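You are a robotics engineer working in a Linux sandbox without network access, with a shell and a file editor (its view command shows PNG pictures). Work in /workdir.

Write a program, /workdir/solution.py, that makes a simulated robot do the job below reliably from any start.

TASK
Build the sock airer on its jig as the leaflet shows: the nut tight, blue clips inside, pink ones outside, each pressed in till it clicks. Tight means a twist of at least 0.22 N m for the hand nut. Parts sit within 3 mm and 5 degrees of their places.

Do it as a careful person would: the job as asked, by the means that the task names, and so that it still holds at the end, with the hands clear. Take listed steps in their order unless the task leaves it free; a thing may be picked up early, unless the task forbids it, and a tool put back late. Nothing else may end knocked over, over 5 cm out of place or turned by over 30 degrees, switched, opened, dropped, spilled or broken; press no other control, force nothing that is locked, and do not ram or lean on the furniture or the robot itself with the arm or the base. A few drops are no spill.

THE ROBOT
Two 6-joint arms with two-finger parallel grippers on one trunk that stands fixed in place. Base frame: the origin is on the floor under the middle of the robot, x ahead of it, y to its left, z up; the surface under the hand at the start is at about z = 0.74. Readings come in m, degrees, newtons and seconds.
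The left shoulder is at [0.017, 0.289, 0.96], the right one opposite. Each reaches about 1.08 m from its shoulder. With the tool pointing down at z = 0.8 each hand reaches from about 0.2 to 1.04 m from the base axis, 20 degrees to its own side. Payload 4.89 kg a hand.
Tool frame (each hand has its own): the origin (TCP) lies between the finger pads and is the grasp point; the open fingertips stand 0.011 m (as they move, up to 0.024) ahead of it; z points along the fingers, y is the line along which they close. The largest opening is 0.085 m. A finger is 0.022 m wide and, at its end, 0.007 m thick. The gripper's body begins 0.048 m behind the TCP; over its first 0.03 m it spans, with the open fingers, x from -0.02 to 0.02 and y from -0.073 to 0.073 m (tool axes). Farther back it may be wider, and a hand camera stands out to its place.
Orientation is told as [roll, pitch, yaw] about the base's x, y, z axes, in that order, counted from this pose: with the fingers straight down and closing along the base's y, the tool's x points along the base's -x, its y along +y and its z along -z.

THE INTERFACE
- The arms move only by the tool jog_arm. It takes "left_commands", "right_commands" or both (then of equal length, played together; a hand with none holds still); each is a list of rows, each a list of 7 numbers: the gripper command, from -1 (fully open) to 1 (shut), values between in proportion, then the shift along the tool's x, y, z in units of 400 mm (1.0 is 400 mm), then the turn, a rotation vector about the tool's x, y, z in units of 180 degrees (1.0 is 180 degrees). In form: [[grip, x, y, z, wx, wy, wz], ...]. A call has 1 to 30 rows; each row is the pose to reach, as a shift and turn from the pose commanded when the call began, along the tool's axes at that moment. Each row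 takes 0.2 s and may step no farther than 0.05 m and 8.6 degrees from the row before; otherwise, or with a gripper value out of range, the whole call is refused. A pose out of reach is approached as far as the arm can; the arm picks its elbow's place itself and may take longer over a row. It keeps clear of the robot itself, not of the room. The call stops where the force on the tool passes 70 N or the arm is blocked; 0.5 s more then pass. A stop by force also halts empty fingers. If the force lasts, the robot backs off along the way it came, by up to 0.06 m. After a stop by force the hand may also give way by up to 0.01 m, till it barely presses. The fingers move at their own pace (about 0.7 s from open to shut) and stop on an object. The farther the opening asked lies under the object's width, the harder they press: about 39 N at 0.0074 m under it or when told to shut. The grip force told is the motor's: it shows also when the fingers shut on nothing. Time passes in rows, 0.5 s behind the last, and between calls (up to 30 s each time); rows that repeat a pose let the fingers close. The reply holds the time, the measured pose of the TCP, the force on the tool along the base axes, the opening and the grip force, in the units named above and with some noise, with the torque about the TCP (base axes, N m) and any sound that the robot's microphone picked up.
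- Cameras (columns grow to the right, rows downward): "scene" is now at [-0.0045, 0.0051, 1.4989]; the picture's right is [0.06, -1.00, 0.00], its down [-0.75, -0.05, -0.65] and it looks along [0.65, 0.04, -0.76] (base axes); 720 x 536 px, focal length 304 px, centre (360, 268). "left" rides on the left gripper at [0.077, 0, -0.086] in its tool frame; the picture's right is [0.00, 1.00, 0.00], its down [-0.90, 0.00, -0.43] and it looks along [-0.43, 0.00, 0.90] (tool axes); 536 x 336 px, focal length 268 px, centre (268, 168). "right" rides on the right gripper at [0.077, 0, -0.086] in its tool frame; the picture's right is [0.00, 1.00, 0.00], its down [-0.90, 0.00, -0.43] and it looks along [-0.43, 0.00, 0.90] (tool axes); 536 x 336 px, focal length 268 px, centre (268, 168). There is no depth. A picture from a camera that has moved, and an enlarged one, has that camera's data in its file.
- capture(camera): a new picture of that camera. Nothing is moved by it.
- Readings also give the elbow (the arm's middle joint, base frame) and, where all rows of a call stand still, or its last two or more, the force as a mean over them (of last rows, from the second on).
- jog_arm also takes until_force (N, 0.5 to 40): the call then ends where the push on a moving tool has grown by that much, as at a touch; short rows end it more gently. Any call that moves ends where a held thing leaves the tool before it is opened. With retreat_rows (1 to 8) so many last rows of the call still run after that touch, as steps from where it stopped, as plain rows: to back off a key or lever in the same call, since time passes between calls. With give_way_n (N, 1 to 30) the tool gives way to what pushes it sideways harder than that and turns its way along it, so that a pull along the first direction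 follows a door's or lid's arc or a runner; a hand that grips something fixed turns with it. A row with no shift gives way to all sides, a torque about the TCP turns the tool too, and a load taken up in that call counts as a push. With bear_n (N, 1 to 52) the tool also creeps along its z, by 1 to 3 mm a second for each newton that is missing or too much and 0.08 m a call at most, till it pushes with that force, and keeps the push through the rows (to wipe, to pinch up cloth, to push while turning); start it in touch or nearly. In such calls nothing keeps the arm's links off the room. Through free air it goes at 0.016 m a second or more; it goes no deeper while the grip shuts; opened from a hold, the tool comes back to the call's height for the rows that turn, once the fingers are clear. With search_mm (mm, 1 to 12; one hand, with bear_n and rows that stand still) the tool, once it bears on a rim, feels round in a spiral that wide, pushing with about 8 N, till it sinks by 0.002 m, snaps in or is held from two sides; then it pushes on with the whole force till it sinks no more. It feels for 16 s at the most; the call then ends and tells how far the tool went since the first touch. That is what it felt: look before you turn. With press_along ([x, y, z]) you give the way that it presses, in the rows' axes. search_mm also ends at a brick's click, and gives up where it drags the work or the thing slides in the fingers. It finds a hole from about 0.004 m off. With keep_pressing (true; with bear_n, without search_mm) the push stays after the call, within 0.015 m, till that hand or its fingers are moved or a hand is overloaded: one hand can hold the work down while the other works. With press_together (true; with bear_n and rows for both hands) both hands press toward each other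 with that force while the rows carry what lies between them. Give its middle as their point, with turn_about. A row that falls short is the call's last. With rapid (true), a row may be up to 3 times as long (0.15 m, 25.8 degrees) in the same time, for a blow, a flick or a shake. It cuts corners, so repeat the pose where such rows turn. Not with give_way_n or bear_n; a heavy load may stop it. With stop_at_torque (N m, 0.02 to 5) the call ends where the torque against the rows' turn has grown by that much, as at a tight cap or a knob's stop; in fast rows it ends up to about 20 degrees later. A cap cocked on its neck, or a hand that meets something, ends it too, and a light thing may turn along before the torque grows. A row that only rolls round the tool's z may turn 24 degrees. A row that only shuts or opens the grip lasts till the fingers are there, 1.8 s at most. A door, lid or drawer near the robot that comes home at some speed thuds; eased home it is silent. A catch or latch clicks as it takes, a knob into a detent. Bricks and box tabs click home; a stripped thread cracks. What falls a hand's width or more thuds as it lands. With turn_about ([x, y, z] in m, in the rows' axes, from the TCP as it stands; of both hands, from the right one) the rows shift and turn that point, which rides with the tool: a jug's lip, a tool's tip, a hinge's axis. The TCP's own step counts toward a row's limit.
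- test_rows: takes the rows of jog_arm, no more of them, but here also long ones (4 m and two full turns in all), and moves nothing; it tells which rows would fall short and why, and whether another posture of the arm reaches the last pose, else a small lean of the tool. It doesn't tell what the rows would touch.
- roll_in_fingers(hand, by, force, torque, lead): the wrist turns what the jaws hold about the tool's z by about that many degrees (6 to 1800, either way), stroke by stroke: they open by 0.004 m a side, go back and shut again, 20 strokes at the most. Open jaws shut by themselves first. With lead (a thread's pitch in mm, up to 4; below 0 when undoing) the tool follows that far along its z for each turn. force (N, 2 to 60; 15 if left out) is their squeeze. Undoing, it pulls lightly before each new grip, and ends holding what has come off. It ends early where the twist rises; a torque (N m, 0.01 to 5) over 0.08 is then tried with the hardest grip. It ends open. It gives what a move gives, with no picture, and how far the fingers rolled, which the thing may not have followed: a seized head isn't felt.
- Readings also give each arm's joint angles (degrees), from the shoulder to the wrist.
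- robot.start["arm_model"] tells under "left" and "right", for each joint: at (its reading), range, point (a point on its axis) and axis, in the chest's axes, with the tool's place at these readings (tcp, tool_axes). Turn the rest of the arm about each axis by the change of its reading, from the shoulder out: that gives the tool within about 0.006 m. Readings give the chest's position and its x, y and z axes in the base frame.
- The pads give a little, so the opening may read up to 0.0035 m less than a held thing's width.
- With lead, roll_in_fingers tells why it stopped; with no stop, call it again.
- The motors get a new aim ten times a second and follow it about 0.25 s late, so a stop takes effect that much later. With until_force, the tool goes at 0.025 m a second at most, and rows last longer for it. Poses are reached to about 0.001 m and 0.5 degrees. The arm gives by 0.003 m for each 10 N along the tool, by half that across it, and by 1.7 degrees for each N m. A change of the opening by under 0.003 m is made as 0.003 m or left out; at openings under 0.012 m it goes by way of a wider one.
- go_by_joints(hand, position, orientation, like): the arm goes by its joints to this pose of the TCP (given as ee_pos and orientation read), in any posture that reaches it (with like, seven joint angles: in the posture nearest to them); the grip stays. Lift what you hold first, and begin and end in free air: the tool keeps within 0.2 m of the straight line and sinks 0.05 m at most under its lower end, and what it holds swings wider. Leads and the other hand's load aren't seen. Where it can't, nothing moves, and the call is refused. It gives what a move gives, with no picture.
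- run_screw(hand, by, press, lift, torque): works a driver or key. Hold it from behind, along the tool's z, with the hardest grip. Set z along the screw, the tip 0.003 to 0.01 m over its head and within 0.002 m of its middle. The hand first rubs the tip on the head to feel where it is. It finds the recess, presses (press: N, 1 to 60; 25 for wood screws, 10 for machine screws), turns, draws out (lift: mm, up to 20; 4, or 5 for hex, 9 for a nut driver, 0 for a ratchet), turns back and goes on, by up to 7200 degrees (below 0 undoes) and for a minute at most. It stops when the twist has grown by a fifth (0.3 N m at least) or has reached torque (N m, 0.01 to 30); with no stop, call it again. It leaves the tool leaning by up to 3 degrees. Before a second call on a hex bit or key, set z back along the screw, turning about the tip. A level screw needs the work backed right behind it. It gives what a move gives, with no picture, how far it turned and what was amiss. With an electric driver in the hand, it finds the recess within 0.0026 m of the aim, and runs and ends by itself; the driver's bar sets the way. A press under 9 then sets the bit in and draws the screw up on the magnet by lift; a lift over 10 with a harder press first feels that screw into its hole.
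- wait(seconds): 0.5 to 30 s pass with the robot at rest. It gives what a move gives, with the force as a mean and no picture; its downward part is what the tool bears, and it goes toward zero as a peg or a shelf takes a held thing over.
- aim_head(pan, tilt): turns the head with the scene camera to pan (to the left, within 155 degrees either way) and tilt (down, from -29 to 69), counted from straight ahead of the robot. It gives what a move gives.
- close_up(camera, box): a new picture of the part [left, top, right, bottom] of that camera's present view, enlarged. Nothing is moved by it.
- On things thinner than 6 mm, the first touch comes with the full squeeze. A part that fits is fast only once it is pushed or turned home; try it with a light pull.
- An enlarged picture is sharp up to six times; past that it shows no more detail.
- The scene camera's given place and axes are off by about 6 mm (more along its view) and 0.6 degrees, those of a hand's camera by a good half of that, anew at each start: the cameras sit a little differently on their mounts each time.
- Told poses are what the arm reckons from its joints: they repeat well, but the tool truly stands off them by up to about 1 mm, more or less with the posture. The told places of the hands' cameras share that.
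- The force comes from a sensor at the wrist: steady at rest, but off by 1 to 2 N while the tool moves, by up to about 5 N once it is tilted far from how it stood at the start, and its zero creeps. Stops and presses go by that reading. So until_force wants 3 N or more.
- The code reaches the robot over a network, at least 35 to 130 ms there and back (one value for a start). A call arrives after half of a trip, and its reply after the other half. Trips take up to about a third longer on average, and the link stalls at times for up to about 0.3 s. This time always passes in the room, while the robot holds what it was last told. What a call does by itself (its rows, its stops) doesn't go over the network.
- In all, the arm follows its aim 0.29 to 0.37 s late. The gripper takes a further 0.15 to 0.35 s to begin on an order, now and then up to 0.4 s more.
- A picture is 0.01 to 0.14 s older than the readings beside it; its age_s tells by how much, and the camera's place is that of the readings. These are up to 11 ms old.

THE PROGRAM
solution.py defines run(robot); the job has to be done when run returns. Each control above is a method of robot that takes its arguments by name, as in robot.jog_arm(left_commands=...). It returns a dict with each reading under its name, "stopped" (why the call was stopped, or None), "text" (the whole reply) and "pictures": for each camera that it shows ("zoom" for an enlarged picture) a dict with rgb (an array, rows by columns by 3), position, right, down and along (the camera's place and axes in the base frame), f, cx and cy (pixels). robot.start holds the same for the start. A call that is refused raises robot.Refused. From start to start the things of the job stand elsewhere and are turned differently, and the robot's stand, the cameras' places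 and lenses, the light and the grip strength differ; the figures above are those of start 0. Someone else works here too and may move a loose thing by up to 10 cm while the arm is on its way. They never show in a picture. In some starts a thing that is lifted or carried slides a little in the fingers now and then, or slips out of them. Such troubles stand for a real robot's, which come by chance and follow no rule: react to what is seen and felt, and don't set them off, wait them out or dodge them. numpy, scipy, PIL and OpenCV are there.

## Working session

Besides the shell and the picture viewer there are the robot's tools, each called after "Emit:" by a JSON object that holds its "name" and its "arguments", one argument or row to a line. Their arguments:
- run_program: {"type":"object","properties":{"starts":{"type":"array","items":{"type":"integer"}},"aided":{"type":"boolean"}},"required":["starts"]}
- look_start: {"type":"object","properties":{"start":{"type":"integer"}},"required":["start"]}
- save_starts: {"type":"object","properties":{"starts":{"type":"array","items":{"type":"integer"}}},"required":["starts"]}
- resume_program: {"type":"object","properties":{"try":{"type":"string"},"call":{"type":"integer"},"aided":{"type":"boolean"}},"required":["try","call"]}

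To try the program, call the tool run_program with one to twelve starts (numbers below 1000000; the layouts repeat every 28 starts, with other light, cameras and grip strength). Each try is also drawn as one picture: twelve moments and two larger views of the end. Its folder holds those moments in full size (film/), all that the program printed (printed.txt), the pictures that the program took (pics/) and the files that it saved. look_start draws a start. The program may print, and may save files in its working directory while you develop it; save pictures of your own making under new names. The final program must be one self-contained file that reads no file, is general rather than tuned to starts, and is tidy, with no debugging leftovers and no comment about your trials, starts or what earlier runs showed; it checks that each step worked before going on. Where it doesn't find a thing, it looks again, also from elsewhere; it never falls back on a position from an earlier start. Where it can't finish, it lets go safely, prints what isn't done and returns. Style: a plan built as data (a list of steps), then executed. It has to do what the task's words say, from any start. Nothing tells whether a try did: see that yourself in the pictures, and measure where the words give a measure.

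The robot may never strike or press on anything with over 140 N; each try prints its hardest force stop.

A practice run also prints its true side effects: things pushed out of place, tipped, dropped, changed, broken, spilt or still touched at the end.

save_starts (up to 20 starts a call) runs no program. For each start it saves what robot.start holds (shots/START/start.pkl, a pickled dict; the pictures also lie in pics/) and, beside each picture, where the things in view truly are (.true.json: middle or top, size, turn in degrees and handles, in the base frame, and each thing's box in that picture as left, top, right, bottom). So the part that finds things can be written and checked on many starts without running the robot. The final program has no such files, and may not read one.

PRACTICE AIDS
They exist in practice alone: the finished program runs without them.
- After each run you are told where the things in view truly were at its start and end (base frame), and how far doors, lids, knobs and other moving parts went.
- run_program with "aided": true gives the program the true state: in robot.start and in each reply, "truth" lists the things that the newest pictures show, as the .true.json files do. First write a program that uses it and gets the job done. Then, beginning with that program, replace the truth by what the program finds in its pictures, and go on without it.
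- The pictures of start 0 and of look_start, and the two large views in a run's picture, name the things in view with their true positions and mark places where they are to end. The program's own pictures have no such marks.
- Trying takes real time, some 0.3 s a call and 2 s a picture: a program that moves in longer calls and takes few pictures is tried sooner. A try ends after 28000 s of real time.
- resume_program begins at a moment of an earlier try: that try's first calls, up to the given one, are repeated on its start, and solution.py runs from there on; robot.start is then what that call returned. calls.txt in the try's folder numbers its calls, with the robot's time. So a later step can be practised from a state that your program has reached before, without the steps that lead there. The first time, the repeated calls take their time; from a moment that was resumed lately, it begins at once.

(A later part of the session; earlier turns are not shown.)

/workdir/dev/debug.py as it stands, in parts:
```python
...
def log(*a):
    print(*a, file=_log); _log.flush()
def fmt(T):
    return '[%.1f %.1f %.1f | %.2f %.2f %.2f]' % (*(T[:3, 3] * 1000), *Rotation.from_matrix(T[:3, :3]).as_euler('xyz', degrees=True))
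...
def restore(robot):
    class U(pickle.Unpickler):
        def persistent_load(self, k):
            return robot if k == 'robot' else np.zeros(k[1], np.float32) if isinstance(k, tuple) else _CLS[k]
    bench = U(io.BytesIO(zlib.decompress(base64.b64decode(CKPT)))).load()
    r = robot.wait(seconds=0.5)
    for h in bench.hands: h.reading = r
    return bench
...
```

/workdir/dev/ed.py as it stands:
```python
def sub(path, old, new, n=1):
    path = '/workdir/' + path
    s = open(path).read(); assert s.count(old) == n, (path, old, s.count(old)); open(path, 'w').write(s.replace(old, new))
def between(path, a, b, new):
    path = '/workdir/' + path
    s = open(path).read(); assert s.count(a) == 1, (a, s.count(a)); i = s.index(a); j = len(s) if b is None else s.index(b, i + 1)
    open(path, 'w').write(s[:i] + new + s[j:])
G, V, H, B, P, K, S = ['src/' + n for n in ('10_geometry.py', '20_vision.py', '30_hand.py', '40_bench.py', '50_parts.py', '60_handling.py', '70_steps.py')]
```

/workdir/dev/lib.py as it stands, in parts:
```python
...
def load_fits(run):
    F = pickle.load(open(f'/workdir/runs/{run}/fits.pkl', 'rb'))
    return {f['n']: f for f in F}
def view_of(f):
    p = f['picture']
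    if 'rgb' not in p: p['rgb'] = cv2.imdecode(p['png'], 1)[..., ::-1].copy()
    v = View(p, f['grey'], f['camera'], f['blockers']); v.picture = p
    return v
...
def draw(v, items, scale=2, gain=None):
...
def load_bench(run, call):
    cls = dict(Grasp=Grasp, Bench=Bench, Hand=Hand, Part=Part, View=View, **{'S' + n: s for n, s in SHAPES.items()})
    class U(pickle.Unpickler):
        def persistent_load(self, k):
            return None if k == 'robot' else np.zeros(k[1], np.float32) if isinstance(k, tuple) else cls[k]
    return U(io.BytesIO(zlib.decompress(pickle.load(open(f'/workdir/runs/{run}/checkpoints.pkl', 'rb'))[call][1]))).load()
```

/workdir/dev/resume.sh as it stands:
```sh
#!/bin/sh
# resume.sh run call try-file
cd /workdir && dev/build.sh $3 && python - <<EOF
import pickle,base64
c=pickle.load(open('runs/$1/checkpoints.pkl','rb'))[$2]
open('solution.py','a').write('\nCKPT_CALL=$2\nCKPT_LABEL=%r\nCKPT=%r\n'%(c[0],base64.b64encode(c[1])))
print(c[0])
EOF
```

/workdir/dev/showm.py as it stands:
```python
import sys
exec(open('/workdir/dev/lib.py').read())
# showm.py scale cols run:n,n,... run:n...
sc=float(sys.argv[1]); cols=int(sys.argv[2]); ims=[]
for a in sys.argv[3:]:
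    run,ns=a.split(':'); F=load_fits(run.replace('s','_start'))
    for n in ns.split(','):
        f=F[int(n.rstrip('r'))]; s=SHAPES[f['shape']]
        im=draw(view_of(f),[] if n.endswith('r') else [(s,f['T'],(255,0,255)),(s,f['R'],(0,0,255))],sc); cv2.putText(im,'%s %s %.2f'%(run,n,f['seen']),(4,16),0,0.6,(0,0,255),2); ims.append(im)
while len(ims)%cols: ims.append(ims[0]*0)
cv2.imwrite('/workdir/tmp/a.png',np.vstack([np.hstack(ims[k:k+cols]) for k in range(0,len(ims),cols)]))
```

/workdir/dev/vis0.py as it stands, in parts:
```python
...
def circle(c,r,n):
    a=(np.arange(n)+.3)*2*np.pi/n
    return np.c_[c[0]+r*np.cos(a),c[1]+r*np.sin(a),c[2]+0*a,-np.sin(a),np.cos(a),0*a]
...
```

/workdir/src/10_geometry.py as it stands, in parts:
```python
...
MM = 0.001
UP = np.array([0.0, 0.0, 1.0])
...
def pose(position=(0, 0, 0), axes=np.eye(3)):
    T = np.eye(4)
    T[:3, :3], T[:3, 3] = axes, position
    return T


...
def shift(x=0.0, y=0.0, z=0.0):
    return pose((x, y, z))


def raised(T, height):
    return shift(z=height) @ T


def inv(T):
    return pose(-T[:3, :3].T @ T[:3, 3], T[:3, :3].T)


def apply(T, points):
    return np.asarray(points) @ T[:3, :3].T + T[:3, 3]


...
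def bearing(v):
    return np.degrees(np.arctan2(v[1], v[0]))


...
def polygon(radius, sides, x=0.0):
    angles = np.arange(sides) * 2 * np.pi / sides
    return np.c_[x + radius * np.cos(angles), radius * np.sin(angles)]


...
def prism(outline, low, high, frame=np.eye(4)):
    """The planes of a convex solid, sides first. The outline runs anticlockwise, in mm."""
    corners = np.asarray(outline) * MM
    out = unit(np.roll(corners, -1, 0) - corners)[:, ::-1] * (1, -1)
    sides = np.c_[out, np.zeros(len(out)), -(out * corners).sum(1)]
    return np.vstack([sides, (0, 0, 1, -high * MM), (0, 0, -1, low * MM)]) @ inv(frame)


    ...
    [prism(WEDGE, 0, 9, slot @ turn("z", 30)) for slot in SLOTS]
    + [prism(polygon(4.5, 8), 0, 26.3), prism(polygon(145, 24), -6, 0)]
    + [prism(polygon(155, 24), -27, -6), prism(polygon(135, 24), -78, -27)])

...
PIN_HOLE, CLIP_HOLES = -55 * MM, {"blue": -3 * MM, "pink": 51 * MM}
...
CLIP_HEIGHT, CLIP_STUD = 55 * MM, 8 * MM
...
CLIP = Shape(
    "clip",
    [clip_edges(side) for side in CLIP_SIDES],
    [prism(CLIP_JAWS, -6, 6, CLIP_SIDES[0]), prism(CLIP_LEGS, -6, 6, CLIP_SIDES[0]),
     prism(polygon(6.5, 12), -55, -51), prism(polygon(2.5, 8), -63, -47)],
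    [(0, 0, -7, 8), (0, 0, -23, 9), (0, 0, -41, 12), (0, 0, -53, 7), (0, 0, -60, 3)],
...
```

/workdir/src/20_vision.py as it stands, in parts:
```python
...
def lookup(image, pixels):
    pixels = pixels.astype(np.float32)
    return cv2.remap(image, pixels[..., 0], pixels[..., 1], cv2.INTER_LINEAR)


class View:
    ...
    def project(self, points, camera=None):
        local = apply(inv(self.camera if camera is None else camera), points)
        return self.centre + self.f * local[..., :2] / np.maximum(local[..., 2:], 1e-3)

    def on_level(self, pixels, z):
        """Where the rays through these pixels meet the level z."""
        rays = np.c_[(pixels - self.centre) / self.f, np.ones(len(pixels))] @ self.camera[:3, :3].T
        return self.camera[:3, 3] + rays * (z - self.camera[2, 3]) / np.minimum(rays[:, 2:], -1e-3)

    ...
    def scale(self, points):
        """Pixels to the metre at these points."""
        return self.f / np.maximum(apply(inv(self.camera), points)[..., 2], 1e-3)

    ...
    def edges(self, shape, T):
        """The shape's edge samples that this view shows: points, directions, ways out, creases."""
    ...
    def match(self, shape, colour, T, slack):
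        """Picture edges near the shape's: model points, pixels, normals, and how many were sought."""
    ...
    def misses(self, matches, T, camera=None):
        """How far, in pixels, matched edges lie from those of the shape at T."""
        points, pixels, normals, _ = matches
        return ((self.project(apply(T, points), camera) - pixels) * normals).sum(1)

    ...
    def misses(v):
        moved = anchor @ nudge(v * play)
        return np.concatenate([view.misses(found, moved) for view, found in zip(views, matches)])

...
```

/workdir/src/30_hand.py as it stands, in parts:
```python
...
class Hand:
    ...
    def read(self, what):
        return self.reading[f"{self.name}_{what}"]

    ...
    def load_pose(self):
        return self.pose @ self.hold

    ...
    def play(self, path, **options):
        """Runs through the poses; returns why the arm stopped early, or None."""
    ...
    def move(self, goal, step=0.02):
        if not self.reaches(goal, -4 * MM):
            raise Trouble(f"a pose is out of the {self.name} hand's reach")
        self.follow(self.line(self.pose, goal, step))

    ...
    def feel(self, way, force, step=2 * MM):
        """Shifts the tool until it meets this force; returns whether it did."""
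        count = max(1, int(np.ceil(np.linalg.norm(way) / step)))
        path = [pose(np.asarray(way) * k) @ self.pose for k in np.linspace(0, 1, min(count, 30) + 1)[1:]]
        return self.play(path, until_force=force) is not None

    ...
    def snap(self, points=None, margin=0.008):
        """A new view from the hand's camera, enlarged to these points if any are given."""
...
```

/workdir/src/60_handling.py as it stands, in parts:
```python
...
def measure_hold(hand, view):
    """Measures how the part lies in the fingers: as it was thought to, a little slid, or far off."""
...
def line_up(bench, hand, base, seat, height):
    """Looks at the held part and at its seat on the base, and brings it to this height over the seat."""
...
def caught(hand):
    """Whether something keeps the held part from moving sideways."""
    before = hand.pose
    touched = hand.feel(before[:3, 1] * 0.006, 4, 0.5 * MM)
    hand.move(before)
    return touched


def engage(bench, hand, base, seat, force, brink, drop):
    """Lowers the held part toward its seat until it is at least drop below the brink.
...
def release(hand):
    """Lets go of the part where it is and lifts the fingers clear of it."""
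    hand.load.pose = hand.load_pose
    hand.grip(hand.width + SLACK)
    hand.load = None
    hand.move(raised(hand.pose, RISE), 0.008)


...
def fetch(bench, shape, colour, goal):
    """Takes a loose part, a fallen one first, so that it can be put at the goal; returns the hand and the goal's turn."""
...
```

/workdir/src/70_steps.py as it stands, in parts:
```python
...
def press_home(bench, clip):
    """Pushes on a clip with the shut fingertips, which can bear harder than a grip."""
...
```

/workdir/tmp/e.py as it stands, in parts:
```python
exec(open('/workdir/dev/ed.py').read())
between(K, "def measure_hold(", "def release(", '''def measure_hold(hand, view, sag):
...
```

```bash
cd /workdir && awk '/CHECKPOINT 540/,/CHECKPOINT 657/' runs/024_start4/log.txt | grep -E "CHOOSE|fit |PICK" | cut -c1-330 | head -14; echo; awk '/CHECKPOINT 513/,/CHECKPOINT 642/' runs/024_start7/log.txt | grep -E "CHOOSE|fit |PICK|HOLD|TRUTH" | cut -c1-330 | sed -n 5,24p; tail -12 runs/024_start18/log.txt | cut -c1-700
```

```text
CHECKPOINT 540 fit pink clip 5
CHOOSE_GRASP -> None
CHOOSE_GRASP -> cost 41 right pink clip at [667.2 -275.2 809.1 | -0.00 -0.00 34.41] tool [667.2 -275.2 812.6 | -0.00 0.00 124.41] hold [-0.0 0.0 3.5 | 0.00 -0.00 90.00] rolls 123 126 spare 0.291 0.268 STAGED [622.7 -303.7 809.1 | 0.00 -0.00 34.29]
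  fit 243 clip pink [665.3 -271.3 809.1 | -0.00 -0.00 87.96] seen 0.29 of 140 f 1118
  fit 244 clip pink [665.0 -271.0 809.1 | -0.00 -0.00 89.80] seen 0.31 of 140 f 1118
PICK -> moved
  fit 245 clip pink [665.4 -274.8 809.7 | -0.05 -0.12 35.36] seen 0.79 of 140 f 459
  fit 246 clip pink [665.4 -274.8 809.7 | -0.05 -0.12 35.36] seen 0.79 of 140 f 438
  fit 247 clip pink [665.4 -274.8 809.7 | -0.05 -0.12 35.36] seen 0.79 of 140 f 567
  fit 248 clip pink [665.4 -274.8 809.7 | -0.05 -0.12 35.36] seen 0.79 of 140 f 513
  fit 249 clip pink [665.4 -274.8 809.7 | -0.05 -0.12 35.36] seen 0.79 of 124 f 448
CHOOSE_GRASP -> None
CHOOSE_GRASP -> cost 38 right pink clip at [665.4 -274.8 809.1 | 0.00 0.00 35.36] tool [665.4 -274.8 812.6 | 0.00 -0.00 125.36] hold [-0.0 0.0 3.5 | 0.00 -0.00 90.00] rolls 124 126 spare 0.292 0.268 STAGED [622.7 -303.7 809.1 | 0.00 -0.00 34.29]
  fit 250 clip pink [664.9 -274.3 809.1 | -0.00 -0.00 32.28] seen 0.45 of 139 f 1121

  fit 218 clip pink [783.0 -208.2 746.2 | 111.49 1.52 165.11] seen 0.94 of 124 f 471
  fit 219 clip pink [783.0 -208.2 746.2 | 111.49 1.52 165.11] seen 0.94 of 103 f 452
   TRUTH sock clip [0.775, -0.236, 0.758] -15.0 tilt 112 [0.739, 0.776]
CHOOSE_GRASP -> cost 15 right pink clip at [783.0 -208.2 746.2 | 111.49 1.52 165.11] tool [779.9 -217.0 774.4 | -1.52 -2.50 75.18] hold [-8.1 0.0 28.6 | -114.00 -0.00 -90.00] rolls 70 60 spare 0.182 0.177 STAGED [640.0 160.0 745.7 | 90.00 0.00 180.00]
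  fit 220 clip pink [782.7 -207.9 746.1 | 111.49 1.50 165.15] seen 0.65 of 124 f 980
  fit 221 clip pink [782.7 -207.9 746.1 | 111.49 1.50 165.18] seen 0.68 of 124 f 980
PICK -> [-8.5 0.0 27.9 | -114.00 -0.00 -90.00] key [49.06 -0.    2.27]
  fit 222 clip None [639.0 160.4 778.1 | 88.82 -0.38 -179.77] seen 0.86 of 124 f 843
  fit 223 clip None [639.0 160.4 778.1 | 88.82 -0.39 -179.77] seen 0.86 of 124 f 843
MEASURE_HOLD -> [-8.3 0.3 28.6 | -112.82 -0.20 -89.96] key [49.75  0.25  4.22]
  fit 224 clip pink [640.5 159.6 745.7 | 90.00 0.00 179.76] seen 0.70 of 124 f 895
  fit 225 clip pink [640.4 159.5 745.7 | 90.00 -0.00 179.76] seen 0.69 of 124 f 895
CHOOSE_GRASP -> cost 99 left pink clip at [640.4 159.5 745.7 | 90.00 -0.00 179.76] tool [640.5 161.8 766.3 | -0.00 -48.00 -90.24] hold [13.8 -0.0 15.4 | -42.00 0.00 90.00] rolls -99 108 spare 0.272 0.044 STAGED [736.1 -257.6 809.7 | -0.00 -0.00 -12.60]
  fit 226 clip pink [639.9 140.5 745.7 | 90.00 -0.00 179.93] seen 0.34 of 140 f 1189
  fit 227 clip pink [641.3 132.6 745.7 | 90.00 -0.00 178.20] seen 0.39 of 140 f 1189
PICK -> moved
  fit 228 clip pink [640.5 159.1 745.5 | 91.12 -3.81 179.51] seen 0.76 of 140 f 467
  fit 229 clip pink [640.5 159.1 745.5 | 91.12 -3.81 179.51] seen 0.76 of 140 f 430
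  fit 230 clip pink [640.5 159.1 745.5 | 91.12 -3.81 179.51] seen 0.76 of 108 f 456
  fit 231 clip pink [640.5 159.1 745.5 | 91.12 -3.81 179.51] seen 0.76 of 128 f 535
  fit 213 arm green [845.0 39.7 829.2 | -0.00 -0.00 28.53] seen 0.65 of 20 f 424
  fit 214 arm green [773.0 80.7 829.2 | -0.00 -0.00 92.55] seen 0.45 of 51 f 424
TROUBLE an arm is not made out on the jig
CHECKPOINT 483 square up the airer again
    t1171.5 r 2  [0.7591, -0.0445, 1.1098] [-6.2, -7.9, 109.2] F [0.3, 0.2, 0.6] w 0.0851 0.0 
  fit 215 arm green [845.2 -40.2 829.2 | 0.00 -0.00 -28.61] seen 0.93 of 95 f 428
  fit 216 arm green [845.1 39.5 829.2 | -0.00 -0.00 28.21] seen 0.79 of 29 f 428
  fit 217 arm green [772.7 80.7 829.2 | -0.00 -0.00 92.94] seen 0.47 of 51 f 428
TROUBLE an arm is not made out on the jig
    t1178.8 r 21  [0.3581, -0.5977, 1.0815] [-0.3, -0.1, -0.2] F [1.2, 1.1, -0.1] w 0.0851 0.1 
FINAL arm0(81 0.1 8 y1 t0) arm1(80 0.6 8 y2 t0) arm2(80 1.7 8 y2 t0) arm3(80 2.5 8 y2 t0) arm4(82 2.3 8 y2 t0) arm5(81 1.9 8 y2 t0) clip0(79 -0.0 37 y1 t0) clip1(77 0.4 37 y2 t0) clip2(77 1.7 37 y2 t0) clip3(78 2.4 37 y2 t0) clip4(79 2.1 37 y1 t0) clip5(78 1.9 37 y2 t0) clip0(132 0.8 37 y1 t0) clip2(131 2.6 37 y2 t0) clip3(131 4.2 37 y2 t0) clip4(132 3.2 37 y1 t0)
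REAL 1073 s, cpu 80 s
```

```bash
cd /workdir && grep -n "board" runs/024_start5/log.txt | head -3; python dev/showm.py 1.1 3 024s4:181,191,250,192 024s7:226,224,220 024s18:217 024s5:15r
```

```text
57:  fit 15 board wood [694.3 -221.8 754.2 | 0.00 -0.00 143.41] seen 0.69 of 162 f 268
58:  fit 16 board wood [694.3 -221.8 754.2 | 0.00 -0.00 143.41] seen 0.69 of 162 f 268
```

View /workdir/tmp/a.png

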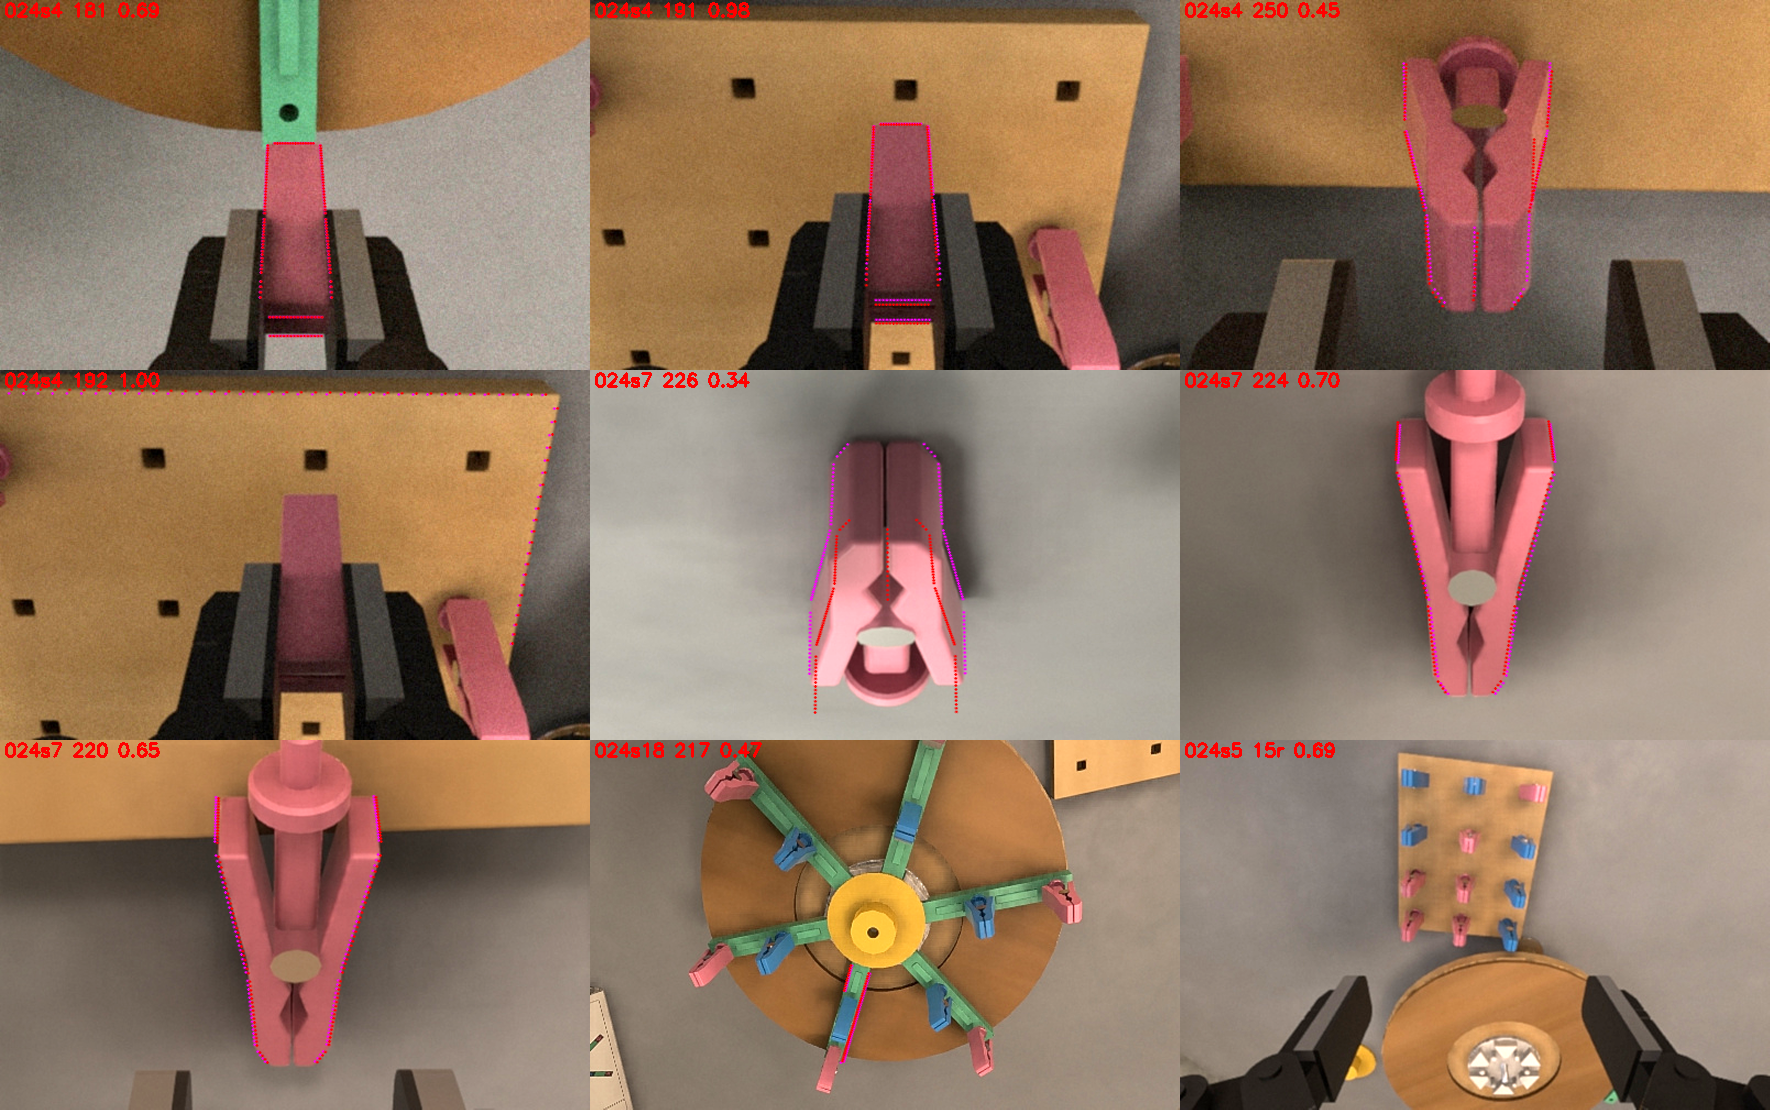

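```bash
cd /workdir && cat > tmp/t2.py <<'EOF'
exec(open('/workdir/dev/lib.py').read())
ims=[]
for run,n in [('024_start4',246),('024_start4',247),('024_start4',248),('024_start4',249),('024_start4',181),('024_start5',15)]:
    ck=sorted(pickle.load(open(f'/workdir/runs/{run}/checkpoints.pkl','rb')))
    b=load_bench(run,ck[-1]); f=load_fits(run)[n]; v=view_of(f)
    im=draw(v,[],1.6)
    for r,z,c in ((144,0,(0,0,255)),(154,-6,(255,0,0)),(144,-24,(0,255,0))):
        for u in v.project(apply(b.home,np.c_[polygon(r,240),np.full(240,z)]*MM))*1.6:
            if abs(u).max()<2000: cv2.circle(im,tuple(u.astype(int)),1,c,-1)
    ims.append(im)
cv2.imwrite('/workdir/tmp/a.png',np.vstack([np.hstack(ims[k:k+2]) for k in range(0,6,2)]))
EOF
python tmp/t2.py
```

```text
(no output)
```

View /workdir/tmp/a.png

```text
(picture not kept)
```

```bash
cd /workdir && cat > tmp/t3.py <<'EOF'
exec(open('/workdir/dev/lib.py').read())
run='024_start4'
ck=sorted(pickle.load(open(f'/workdir/runs/{run}/checkpoints.pkl','rb')))
b=load_bench(run,ck[-1]); F=load_fits(run); v=view_of(F[248])
px=np.array([(82,990-538),(250,975-538),(165,927-538),(165,988-538)])/1.6
P=v.on_level(px,b.table+0.003)-b.home[:3,3]; print(P*1000, np.hypot(P[:,0],P[:,1])*1000, [bearing(p) for p in P])
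def rectify(v,T,plane,xs,ys,k=12):
    X,Y=np.meshgrid(np.arange(xs[0],xs[1],1/k),np.arange(ys[1],ys[0],-1/k))
    P=plane(X,Y)*MM
    im=lookup(v.picture['rgb'].astype(np.float32),v.project(apply(T,P)))
    im=(im[...,::-1]*min(3,220/np.percentile(im,97))).clip(0,255).astype(np.uint8).copy()
    for x in range(int(np.ceil(xs[0]/5))*5,int(xs[1]),5):
        for y in range(int(np.ceil(ys[0]/5))*5,int(ys[1]),5):
            cv2.drawMarker(im,(int((x-xs[0])*k),int((ys[1]-y)*k)),(255,0,0),cv2.MARKER_CROSS,7 if x%10 or y%10 else 13)
    return im
ims=[]
F7=load_fits('024_start7')
for n in (224,220,228,230):
    f=F7[n]; v=view_of(f); T=f['R'] if n!=224 else F7[228]['R']
    s=np.sign(apply(inv(T),v.camera[:3,3])[1])
    ims.append(rectify(v,T,lambda X,Y:np.dstack([X,np.full(X.shape,6*s),Y]),(-15,15),(-68,6)))
f=F[192]; v=view_of(f)
ims.append(rectify(v,f['R'],lambda X,Y:np.dstack([X,Y,0*X]),(-15,15),(-37,37)))
cv2.imwrite('/workdir/tmp/a.png',np.hstack(ims))
EOF
python tmp/t3.py
```

```text
[[100.212 -67.395 -75.   ]
 [ 60.57  -94.411 -75.   ]
 [ 93.581 -97.462 -75.   ]
 [ 80.277 -78.32  -75.   ]] [120.766 112.17  135.116 112.154] [np.float64(-33.9215979752125), np.float64(-57.31766134578606), np.float64(-46.16400226433764), np.float64(-44.29324698512969)]
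```

View /workdir/tmp/a.png

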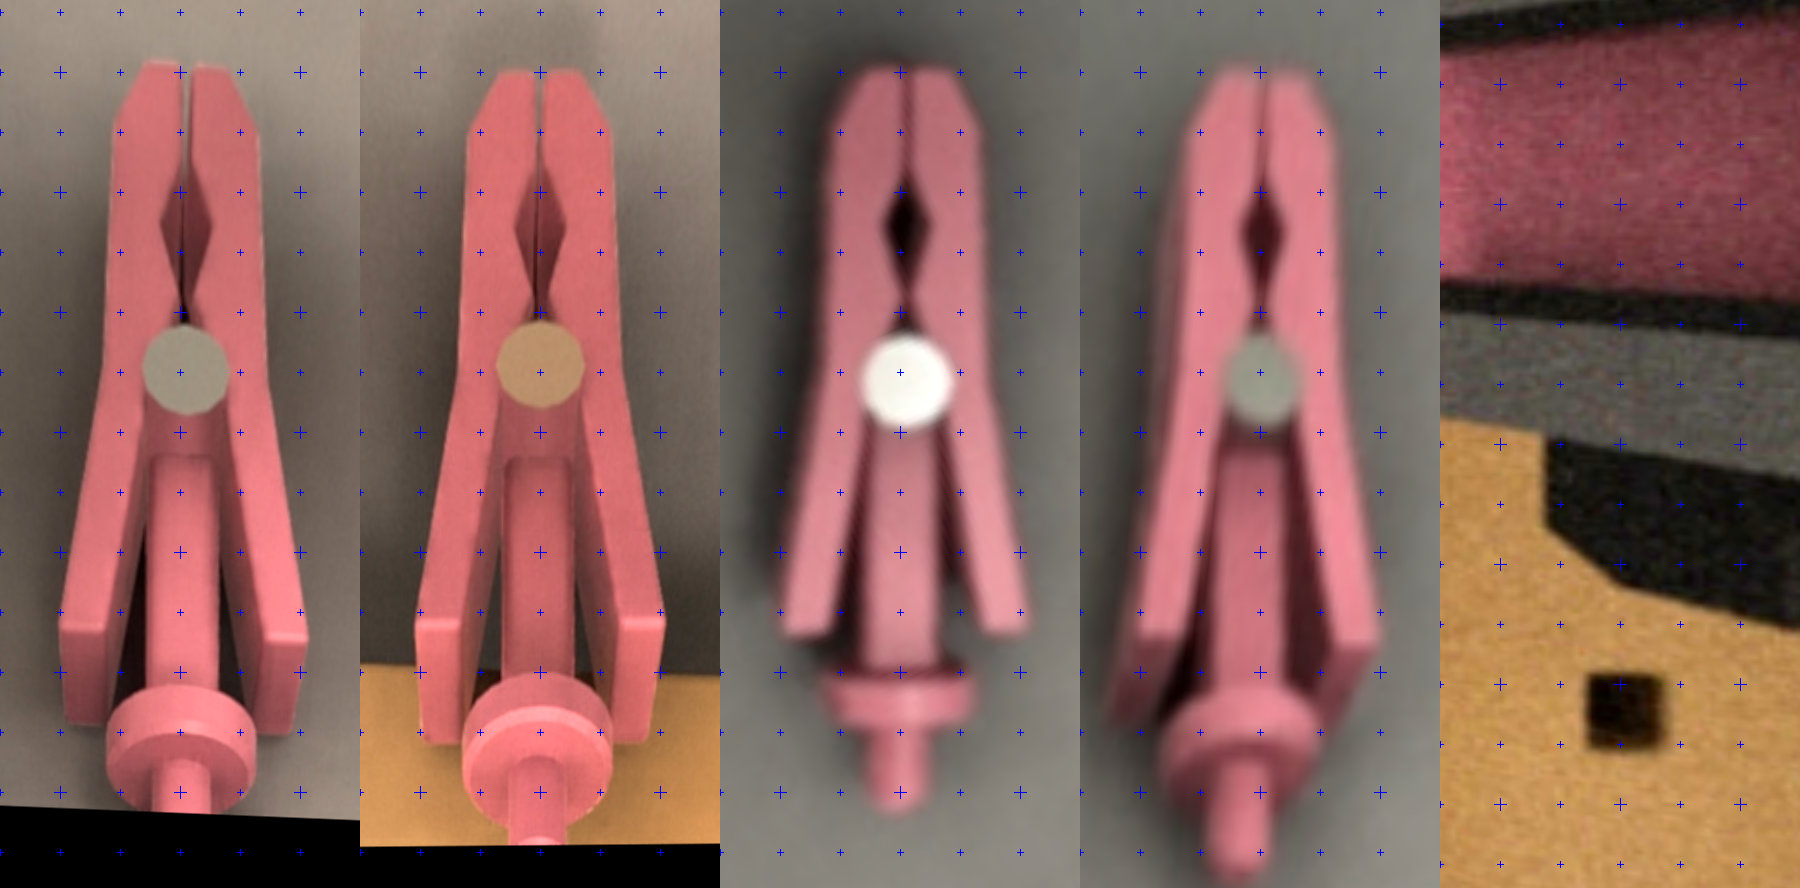

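```bash
cd /workdir
cp -r src tmp/src_024; cat dev/clips.py; python dev/clips.py '024*' | cut -c1-170 | head -60
```

```text
import glob,re,sys,numpy as np
N=lambda l:np.array(re.findall(r'-?\d+\.\d*',l),float)
for d in sorted(sum((glob.glob('/workdir/runs/'+a) for a in sys.argv[1:]),[])):
    out=''
    for l in open(d+'/log.txt'):
        if l.startswith('CHECKPOINT'):
            if out: print(out)
            out=d[-7:]+' '+l.strip().split(' ',2)[2][4:].replace('clip ','') if 'clip' in l else ''
        if not out: continue
        if l.startswith('PICK -> ['): p=N(l)[:6]; out+=' lean%.0f'%p[4]
        if re.match(r'  fit \d+ clip None',l): out+=' #%s:%s'%(l.split()[1],re.search(r'seen (\S+)',l)[1])
        if l.startswith('MEASURE_HOLD'): m=N(l)[:6]-p; out+=' (x%.1f z%.1f p%.1f)'%(m[0],m[2],m[4])
        if l.startswith('ENGAGE'): out+=' level %.1f'%N(l)[2]
start18 blue 1 lean0 #148:0.73 #149:0.83 (x-0.5 z-0.2 p0.4) level 1.5
start18 blue 2 lean6 #153:0.89 #154:0.84 (x-0.5 z0.1 p0.0) level 1.1
start18 blue 3 lean0 #158:0.81 #159:0.81 (x-0.4 z0.0 p0.0) level 1.3
start18 blue 4 lean0 #163:0.95 #164:0.95 (x-0.3 z0.0 p0.0) level 1.0
start18 blue 5 lean0 #168:0.66 #169:0.82 (x-1.0 z0.4 p1.0) level 0.8
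start18 blue 6 lean0 #173:0.71 #174:0.80 (x-0.7 z0.2 p1.2) level 0.6
start18 pink 1 lean6 #178:0.75 #179:0.77 (x-0.4 z0.0 p0.0) level 0.8
start18 pink 2 lean6 #183:0.94 #184:0.96 (x-0.1 z0.0 p0.0) level 1.1
start18 pink 3 lean0 #188:0.77 #189:0.41 (x0.5 z0.0 p0.0) level 1.3
start18 pink 4 lean0 #193:0.88 #194:0.84 (x-0.3 z0.0 p-0.1) level 1.1
start18 pink 5 lean0 #198:0.85 #199:0.89 (x-0.6 z0.0 p0.1) level 1.1
start18 pink 6 lean0 #203:0.69 #204:0.85 (x-0.9 z0.3 p1.0) level 0.8
_start4 blue 1 lean0 #128:0.76 #129:0.75 (x-0.1 z0.0 p-0.0) #131:0.74 #132:0.76 (x0.2 z-0.8 p-0.0) level 2.3
_start4 blue 2 lean0 #136:0.64 #137:0.70 (x-0.3 z0.0 p0.1) level 1.4
_start4 blue 3 lean0 #141:0.62 #142:0.61 #143:0.61 #144:0.64 #145:0.66 #146:0.66 #147:0.63 (x-0.8 z0.0 p-0.1) level 1.3
_start4 blue 4 lean0 #151:0.55 #152:0.71 (x-0.7 z0.5 p-0.5) level 0.9
_start4 blue 5 lean0 #156:0.72 #157:0.71 (x-0.1 z0.0 p-0.1) level 1.6
_start4 blue 6 lean0 #161:0.61 #162:0.63 #163:0.61 #164:0.61 #165:0.64 #166:0.66 #167:0.54 (x0.0 z0.0 p0.0) level 1.2
_start4 pink 1 lean0 #171:0.74 #172:0.91 (x-0.4 z0.0 p0.5) level 1.0
_start4 pink 2 lean0 #176:0.76 #177:0.86 (x-0.6 z1.1 p0.4) level 0.2
_start4 pink 3 lean0 #181:0.69 #182:0.78 (x-0.8 z1.0 p0.4) level 0.3 #184:0.80 #185:0.84 (x-0.8 z1.0 p0.4) #187:0.76 #188:0.95 (x-1.8 z2.2 p1.0) #190:0.70 #191:0.98 (x-2.
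_start4 pink 3 lean0 #209:0.67 #210:0.74 (x-0.4 z0.0 p0.0) level 1.4 #212:0.76 #213:0.85 (x-1.0 z1.3 p-0.2) #215:0.83 #216:0.96 (x-1.6 z1.7 p0.3) #218:0.74 #219:0.86 (x-1
_start4 pink 3 lean0 #225:0.72 #226:0.77 (x-0.3 z0.0 p0.0) level 0.8 #228:0.95 #229:0.96 (x-0.5 z0.0 p0.1) level 5.4
_start4 pink 3 lean0 #235:0.76 #236:0.79 (x-0.2 z0.0 p0.0) level 1.0
_start4 pink 4 lean0 #240:0.84 #241:0.87 (x-0.4 z0.0 p0.0) level 6.3
_start4 pink 5
_start4 pink 5
_start4 pink 5
_start5 blue 1 lean0 #164:0.91 #165:0.88 (x-0.4 z0.0 p-0.1) #167:0.84 #168:0.85 (x-0.2 z-1.1 p0.1) level 2.2
_start5 blue 2 lean-0 #172:0.74 #173:0.84 (x-0.8 z1.6 p0.3) level -0.3
_start5 blue 3 lean0 #177:0.83 #178:0.87 (x-0.6 z0.0 p-0.0) level 1.2
_start5 blue 4 lean0 #182:0.76 #183:0.78 (x0.0 z0.0 p-0.0) level 1.3
_start5 blue 5 lean-0 #187:0.83 #188:0.90 (x-1.0 z1.0 p-0.6) level 0.0
_start5 blue 6
_start5 blue 6
_start5 blue 6
_start7 blue 1 lean-12 #165:0.84 #166:0.57 (x-0.3 z0.1 p-0.0) level 1.6
_start7 blue 2 lean-0 #170:0.75 #171:0.64 (x-0.4 z0.0 p0.0) level 5.9
_start7 blue 3 lean-0 #175:0.80 #176:0.85 (x-0.2 z0.0 p0.2) level 1.3
_start7 blue 4 lean-0 #180:0.75 #181:0.83 (x-1.0 z1.0 p-0.3) level 0.1
_start7 blue 5 lean-0 #185:0.71 #186:0.73 (x-0.3 z0.0 p-0.1) level 1.2
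_start7 blue 6 lean-6 #190:0.65 #191:0.79 (x-0.7 z0.8 p-1.1) level 0.7
_start7 pink 1 lean24 #195:0.71 #196:0.77 (x0.0 z0.0 p0.1) level 1.4
_start7 pink 2 lean-12 #200:0.78 #201:0.69 (x-0.4 z0.1 p-0.0) level 0.9
_start7 pink 3 lean-0 #205:0.71 #206:0.94 (x-1.4 z1.7 p-0.7) level -0.5
_start7 pink 4 lean-0 #210:0.79 #211:0.73 (x0.4 z0.0 p-0.0) level 1.4
_start7 pink 5 lean-0
_start7 pink 5 lean-0 #222:0.86 #223:0.86 (x0.2 z0.7 p-0.2)
_start7 pink 5
```

```bash
cd /workdir && cat > tmp/t4.py <<'EOF'
exec(open('/workdir/dev/lib.py').read())
ims=[]
for run,n in [('024_start4',151),('024_start7',205),('024_start18',168),('024_start7',195),('024_start7',200),('024_start5',172)]:
    f=load_fits(run)[n]; v=view_of(f); T=f['R']; k=4
    im=draw(v,[],k,gain=2.2 if run!='024_start4' else 4)
    pts=v.edges(CLIP,T)[0]; U=(v.project(apply(T,pts))+.5)*k-.5
    for u in U: cv2.circle(im,tuple(u.round().astype(int)),1,(255,255,0),-1)
    M=v.match(CLIP,None,T,0.18*MM); d=v.misses(M,T); sc=v.scale(T[:3,3])
    for u,e in zip((M[1]+.5)*k-.5,d): cv2.circle(im,tuple(u.round().astype(int)),2,(0,255,0) if abs(e)<max(1.2,0.25*MM*sc) else (0,0,255),1)
    c=((U.min(0)+U.max(0))/2); im=cv2.getRectSubPix(im,(320,860),tuple(map(float,c)))
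    cv2.putText(im,'%s %d %.2f %.1f'%(run,n,f['seen'],sc/1000),(4,16),0,0.6,(0,0,255),2)
    ims.append(im)
cv2.imwrite('/workdir/tmp/a.png',np.hstack(ims))
EOF
python tmp/t4.py
```

```text
(no output)
```

View /workdir/tmp/a.png

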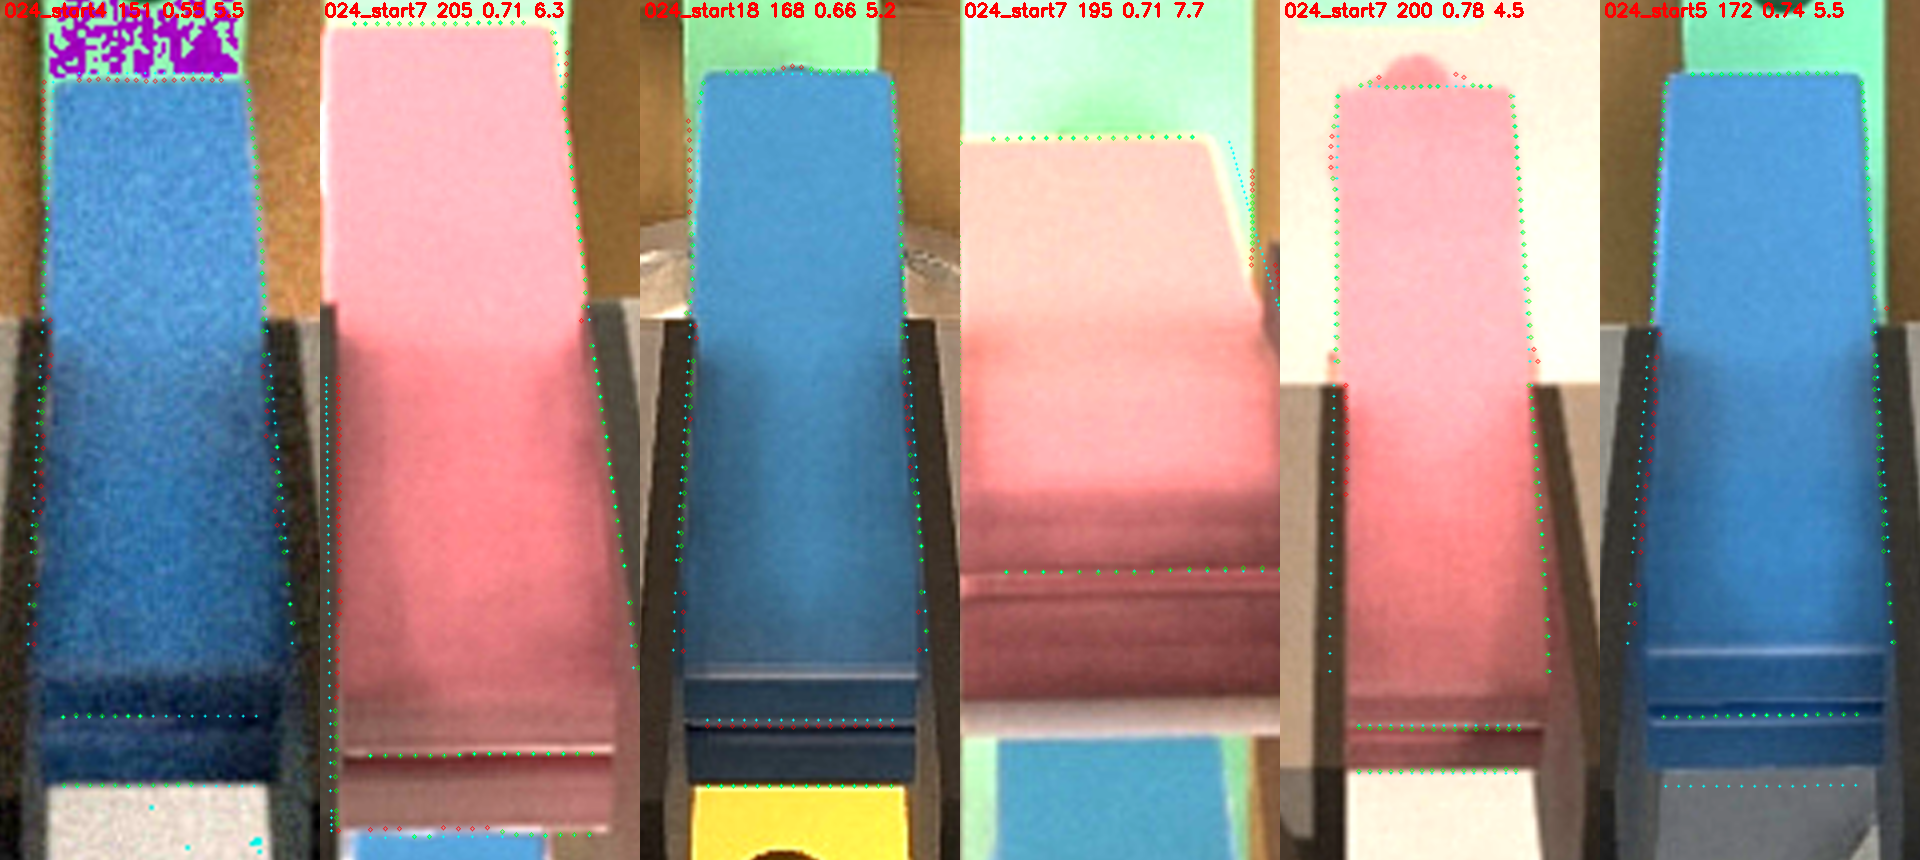

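```bash
cd /workdir && python - <<'EOF'
exec(open('dev/ed.py').read())
sub(G,'''    + [prism(polygon(4.5, 8), 0, 26.3), prism(polygon(145, 24), -6, 0)]
    + [prism(polygon(155, 24), -27, -6), prism(polygon(135, 24), -78, -27)])''','''    + [prism(polygon(4.5, 8), 0, 26.3), prism(polygon(145.5, 30), -21, 0), prism(polygon(135, 24), -78, -21)])''')
EOF
cat > tmp/try1.py <<'EOF'


def run(robot):
    b = restore(robot)
    for slot, aside, how in ((2, (2.5, 0), 'grip'), (3, (0, 2.5), 'tip'), (4, (-2.5, -2), 'bear'), (5, (-1.5, 0), 'tip')):
        arm, seat = b.built["arm", slot], shift(CLIP_HOLES['pink'], 0, CLIP_HEIGHT)
        hand, way = fetch(b, CLIP, 'pink', arm.pose @ seat)
        clip, hand.heard = hand.load, ""
        line_up(b, hand, arm, seat @ way @ shift(*np.multiply(aside, MM)), 0.012)
        hand.feel(-UP * 0.024, 4, 0.8 * MM)
        log('LEVEL', fmt(inv(arm.pose @ seat @ way) @ hand.load_pose))
        hand.play([hand.pose] * 3, bear_n=10, search_mm=5, press_along=(-hand.pose[2, :3]).tolist())
        log('LEVEL', fmt(inv(arm.pose @ seat @ way) @ hand.load_pose))
        try: measure_hold(hand, hand.snap(apply(hand.load_pose, CLIP.points)))
        except Trouble: pass
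        if hand.load_pose[2, 3] - (arm.pose @ seat)[2, 3] > 0.005:
            hand.move(raised(hand.pose, 0.02))
            engage(b, hand, arm, seat @ way, 7, CLIP_STUD, 3.5 * MM)
        if how == 'grip':
            for f in (26, 33, 40, 40):
                hand.feel(-UP * 0.021, f, 1 * MM)
                log('LEVEL', fmt(inv(arm.pose @ seat @ way) @ hand.load_pose))
        if how == 'bear':
            for f in (25, 35, 45):
                hand.play([hand.pose] * 3, bear_n=f, press_along=(-hand.pose[2, :3]).tolist())
                log('LEVEL', fmt(inv(arm.pose @ seat @ way) @ hand.load_pose))
        release(hand)
        clip.pose, clip.fixed = arm.pose @ seat @ way, True
        if how == 'tip':
            press_home(b, clip)
EOF
dev/resume.sh 024_start4 368 tmp/try1.py
```

```text
fit pink clip 3
```

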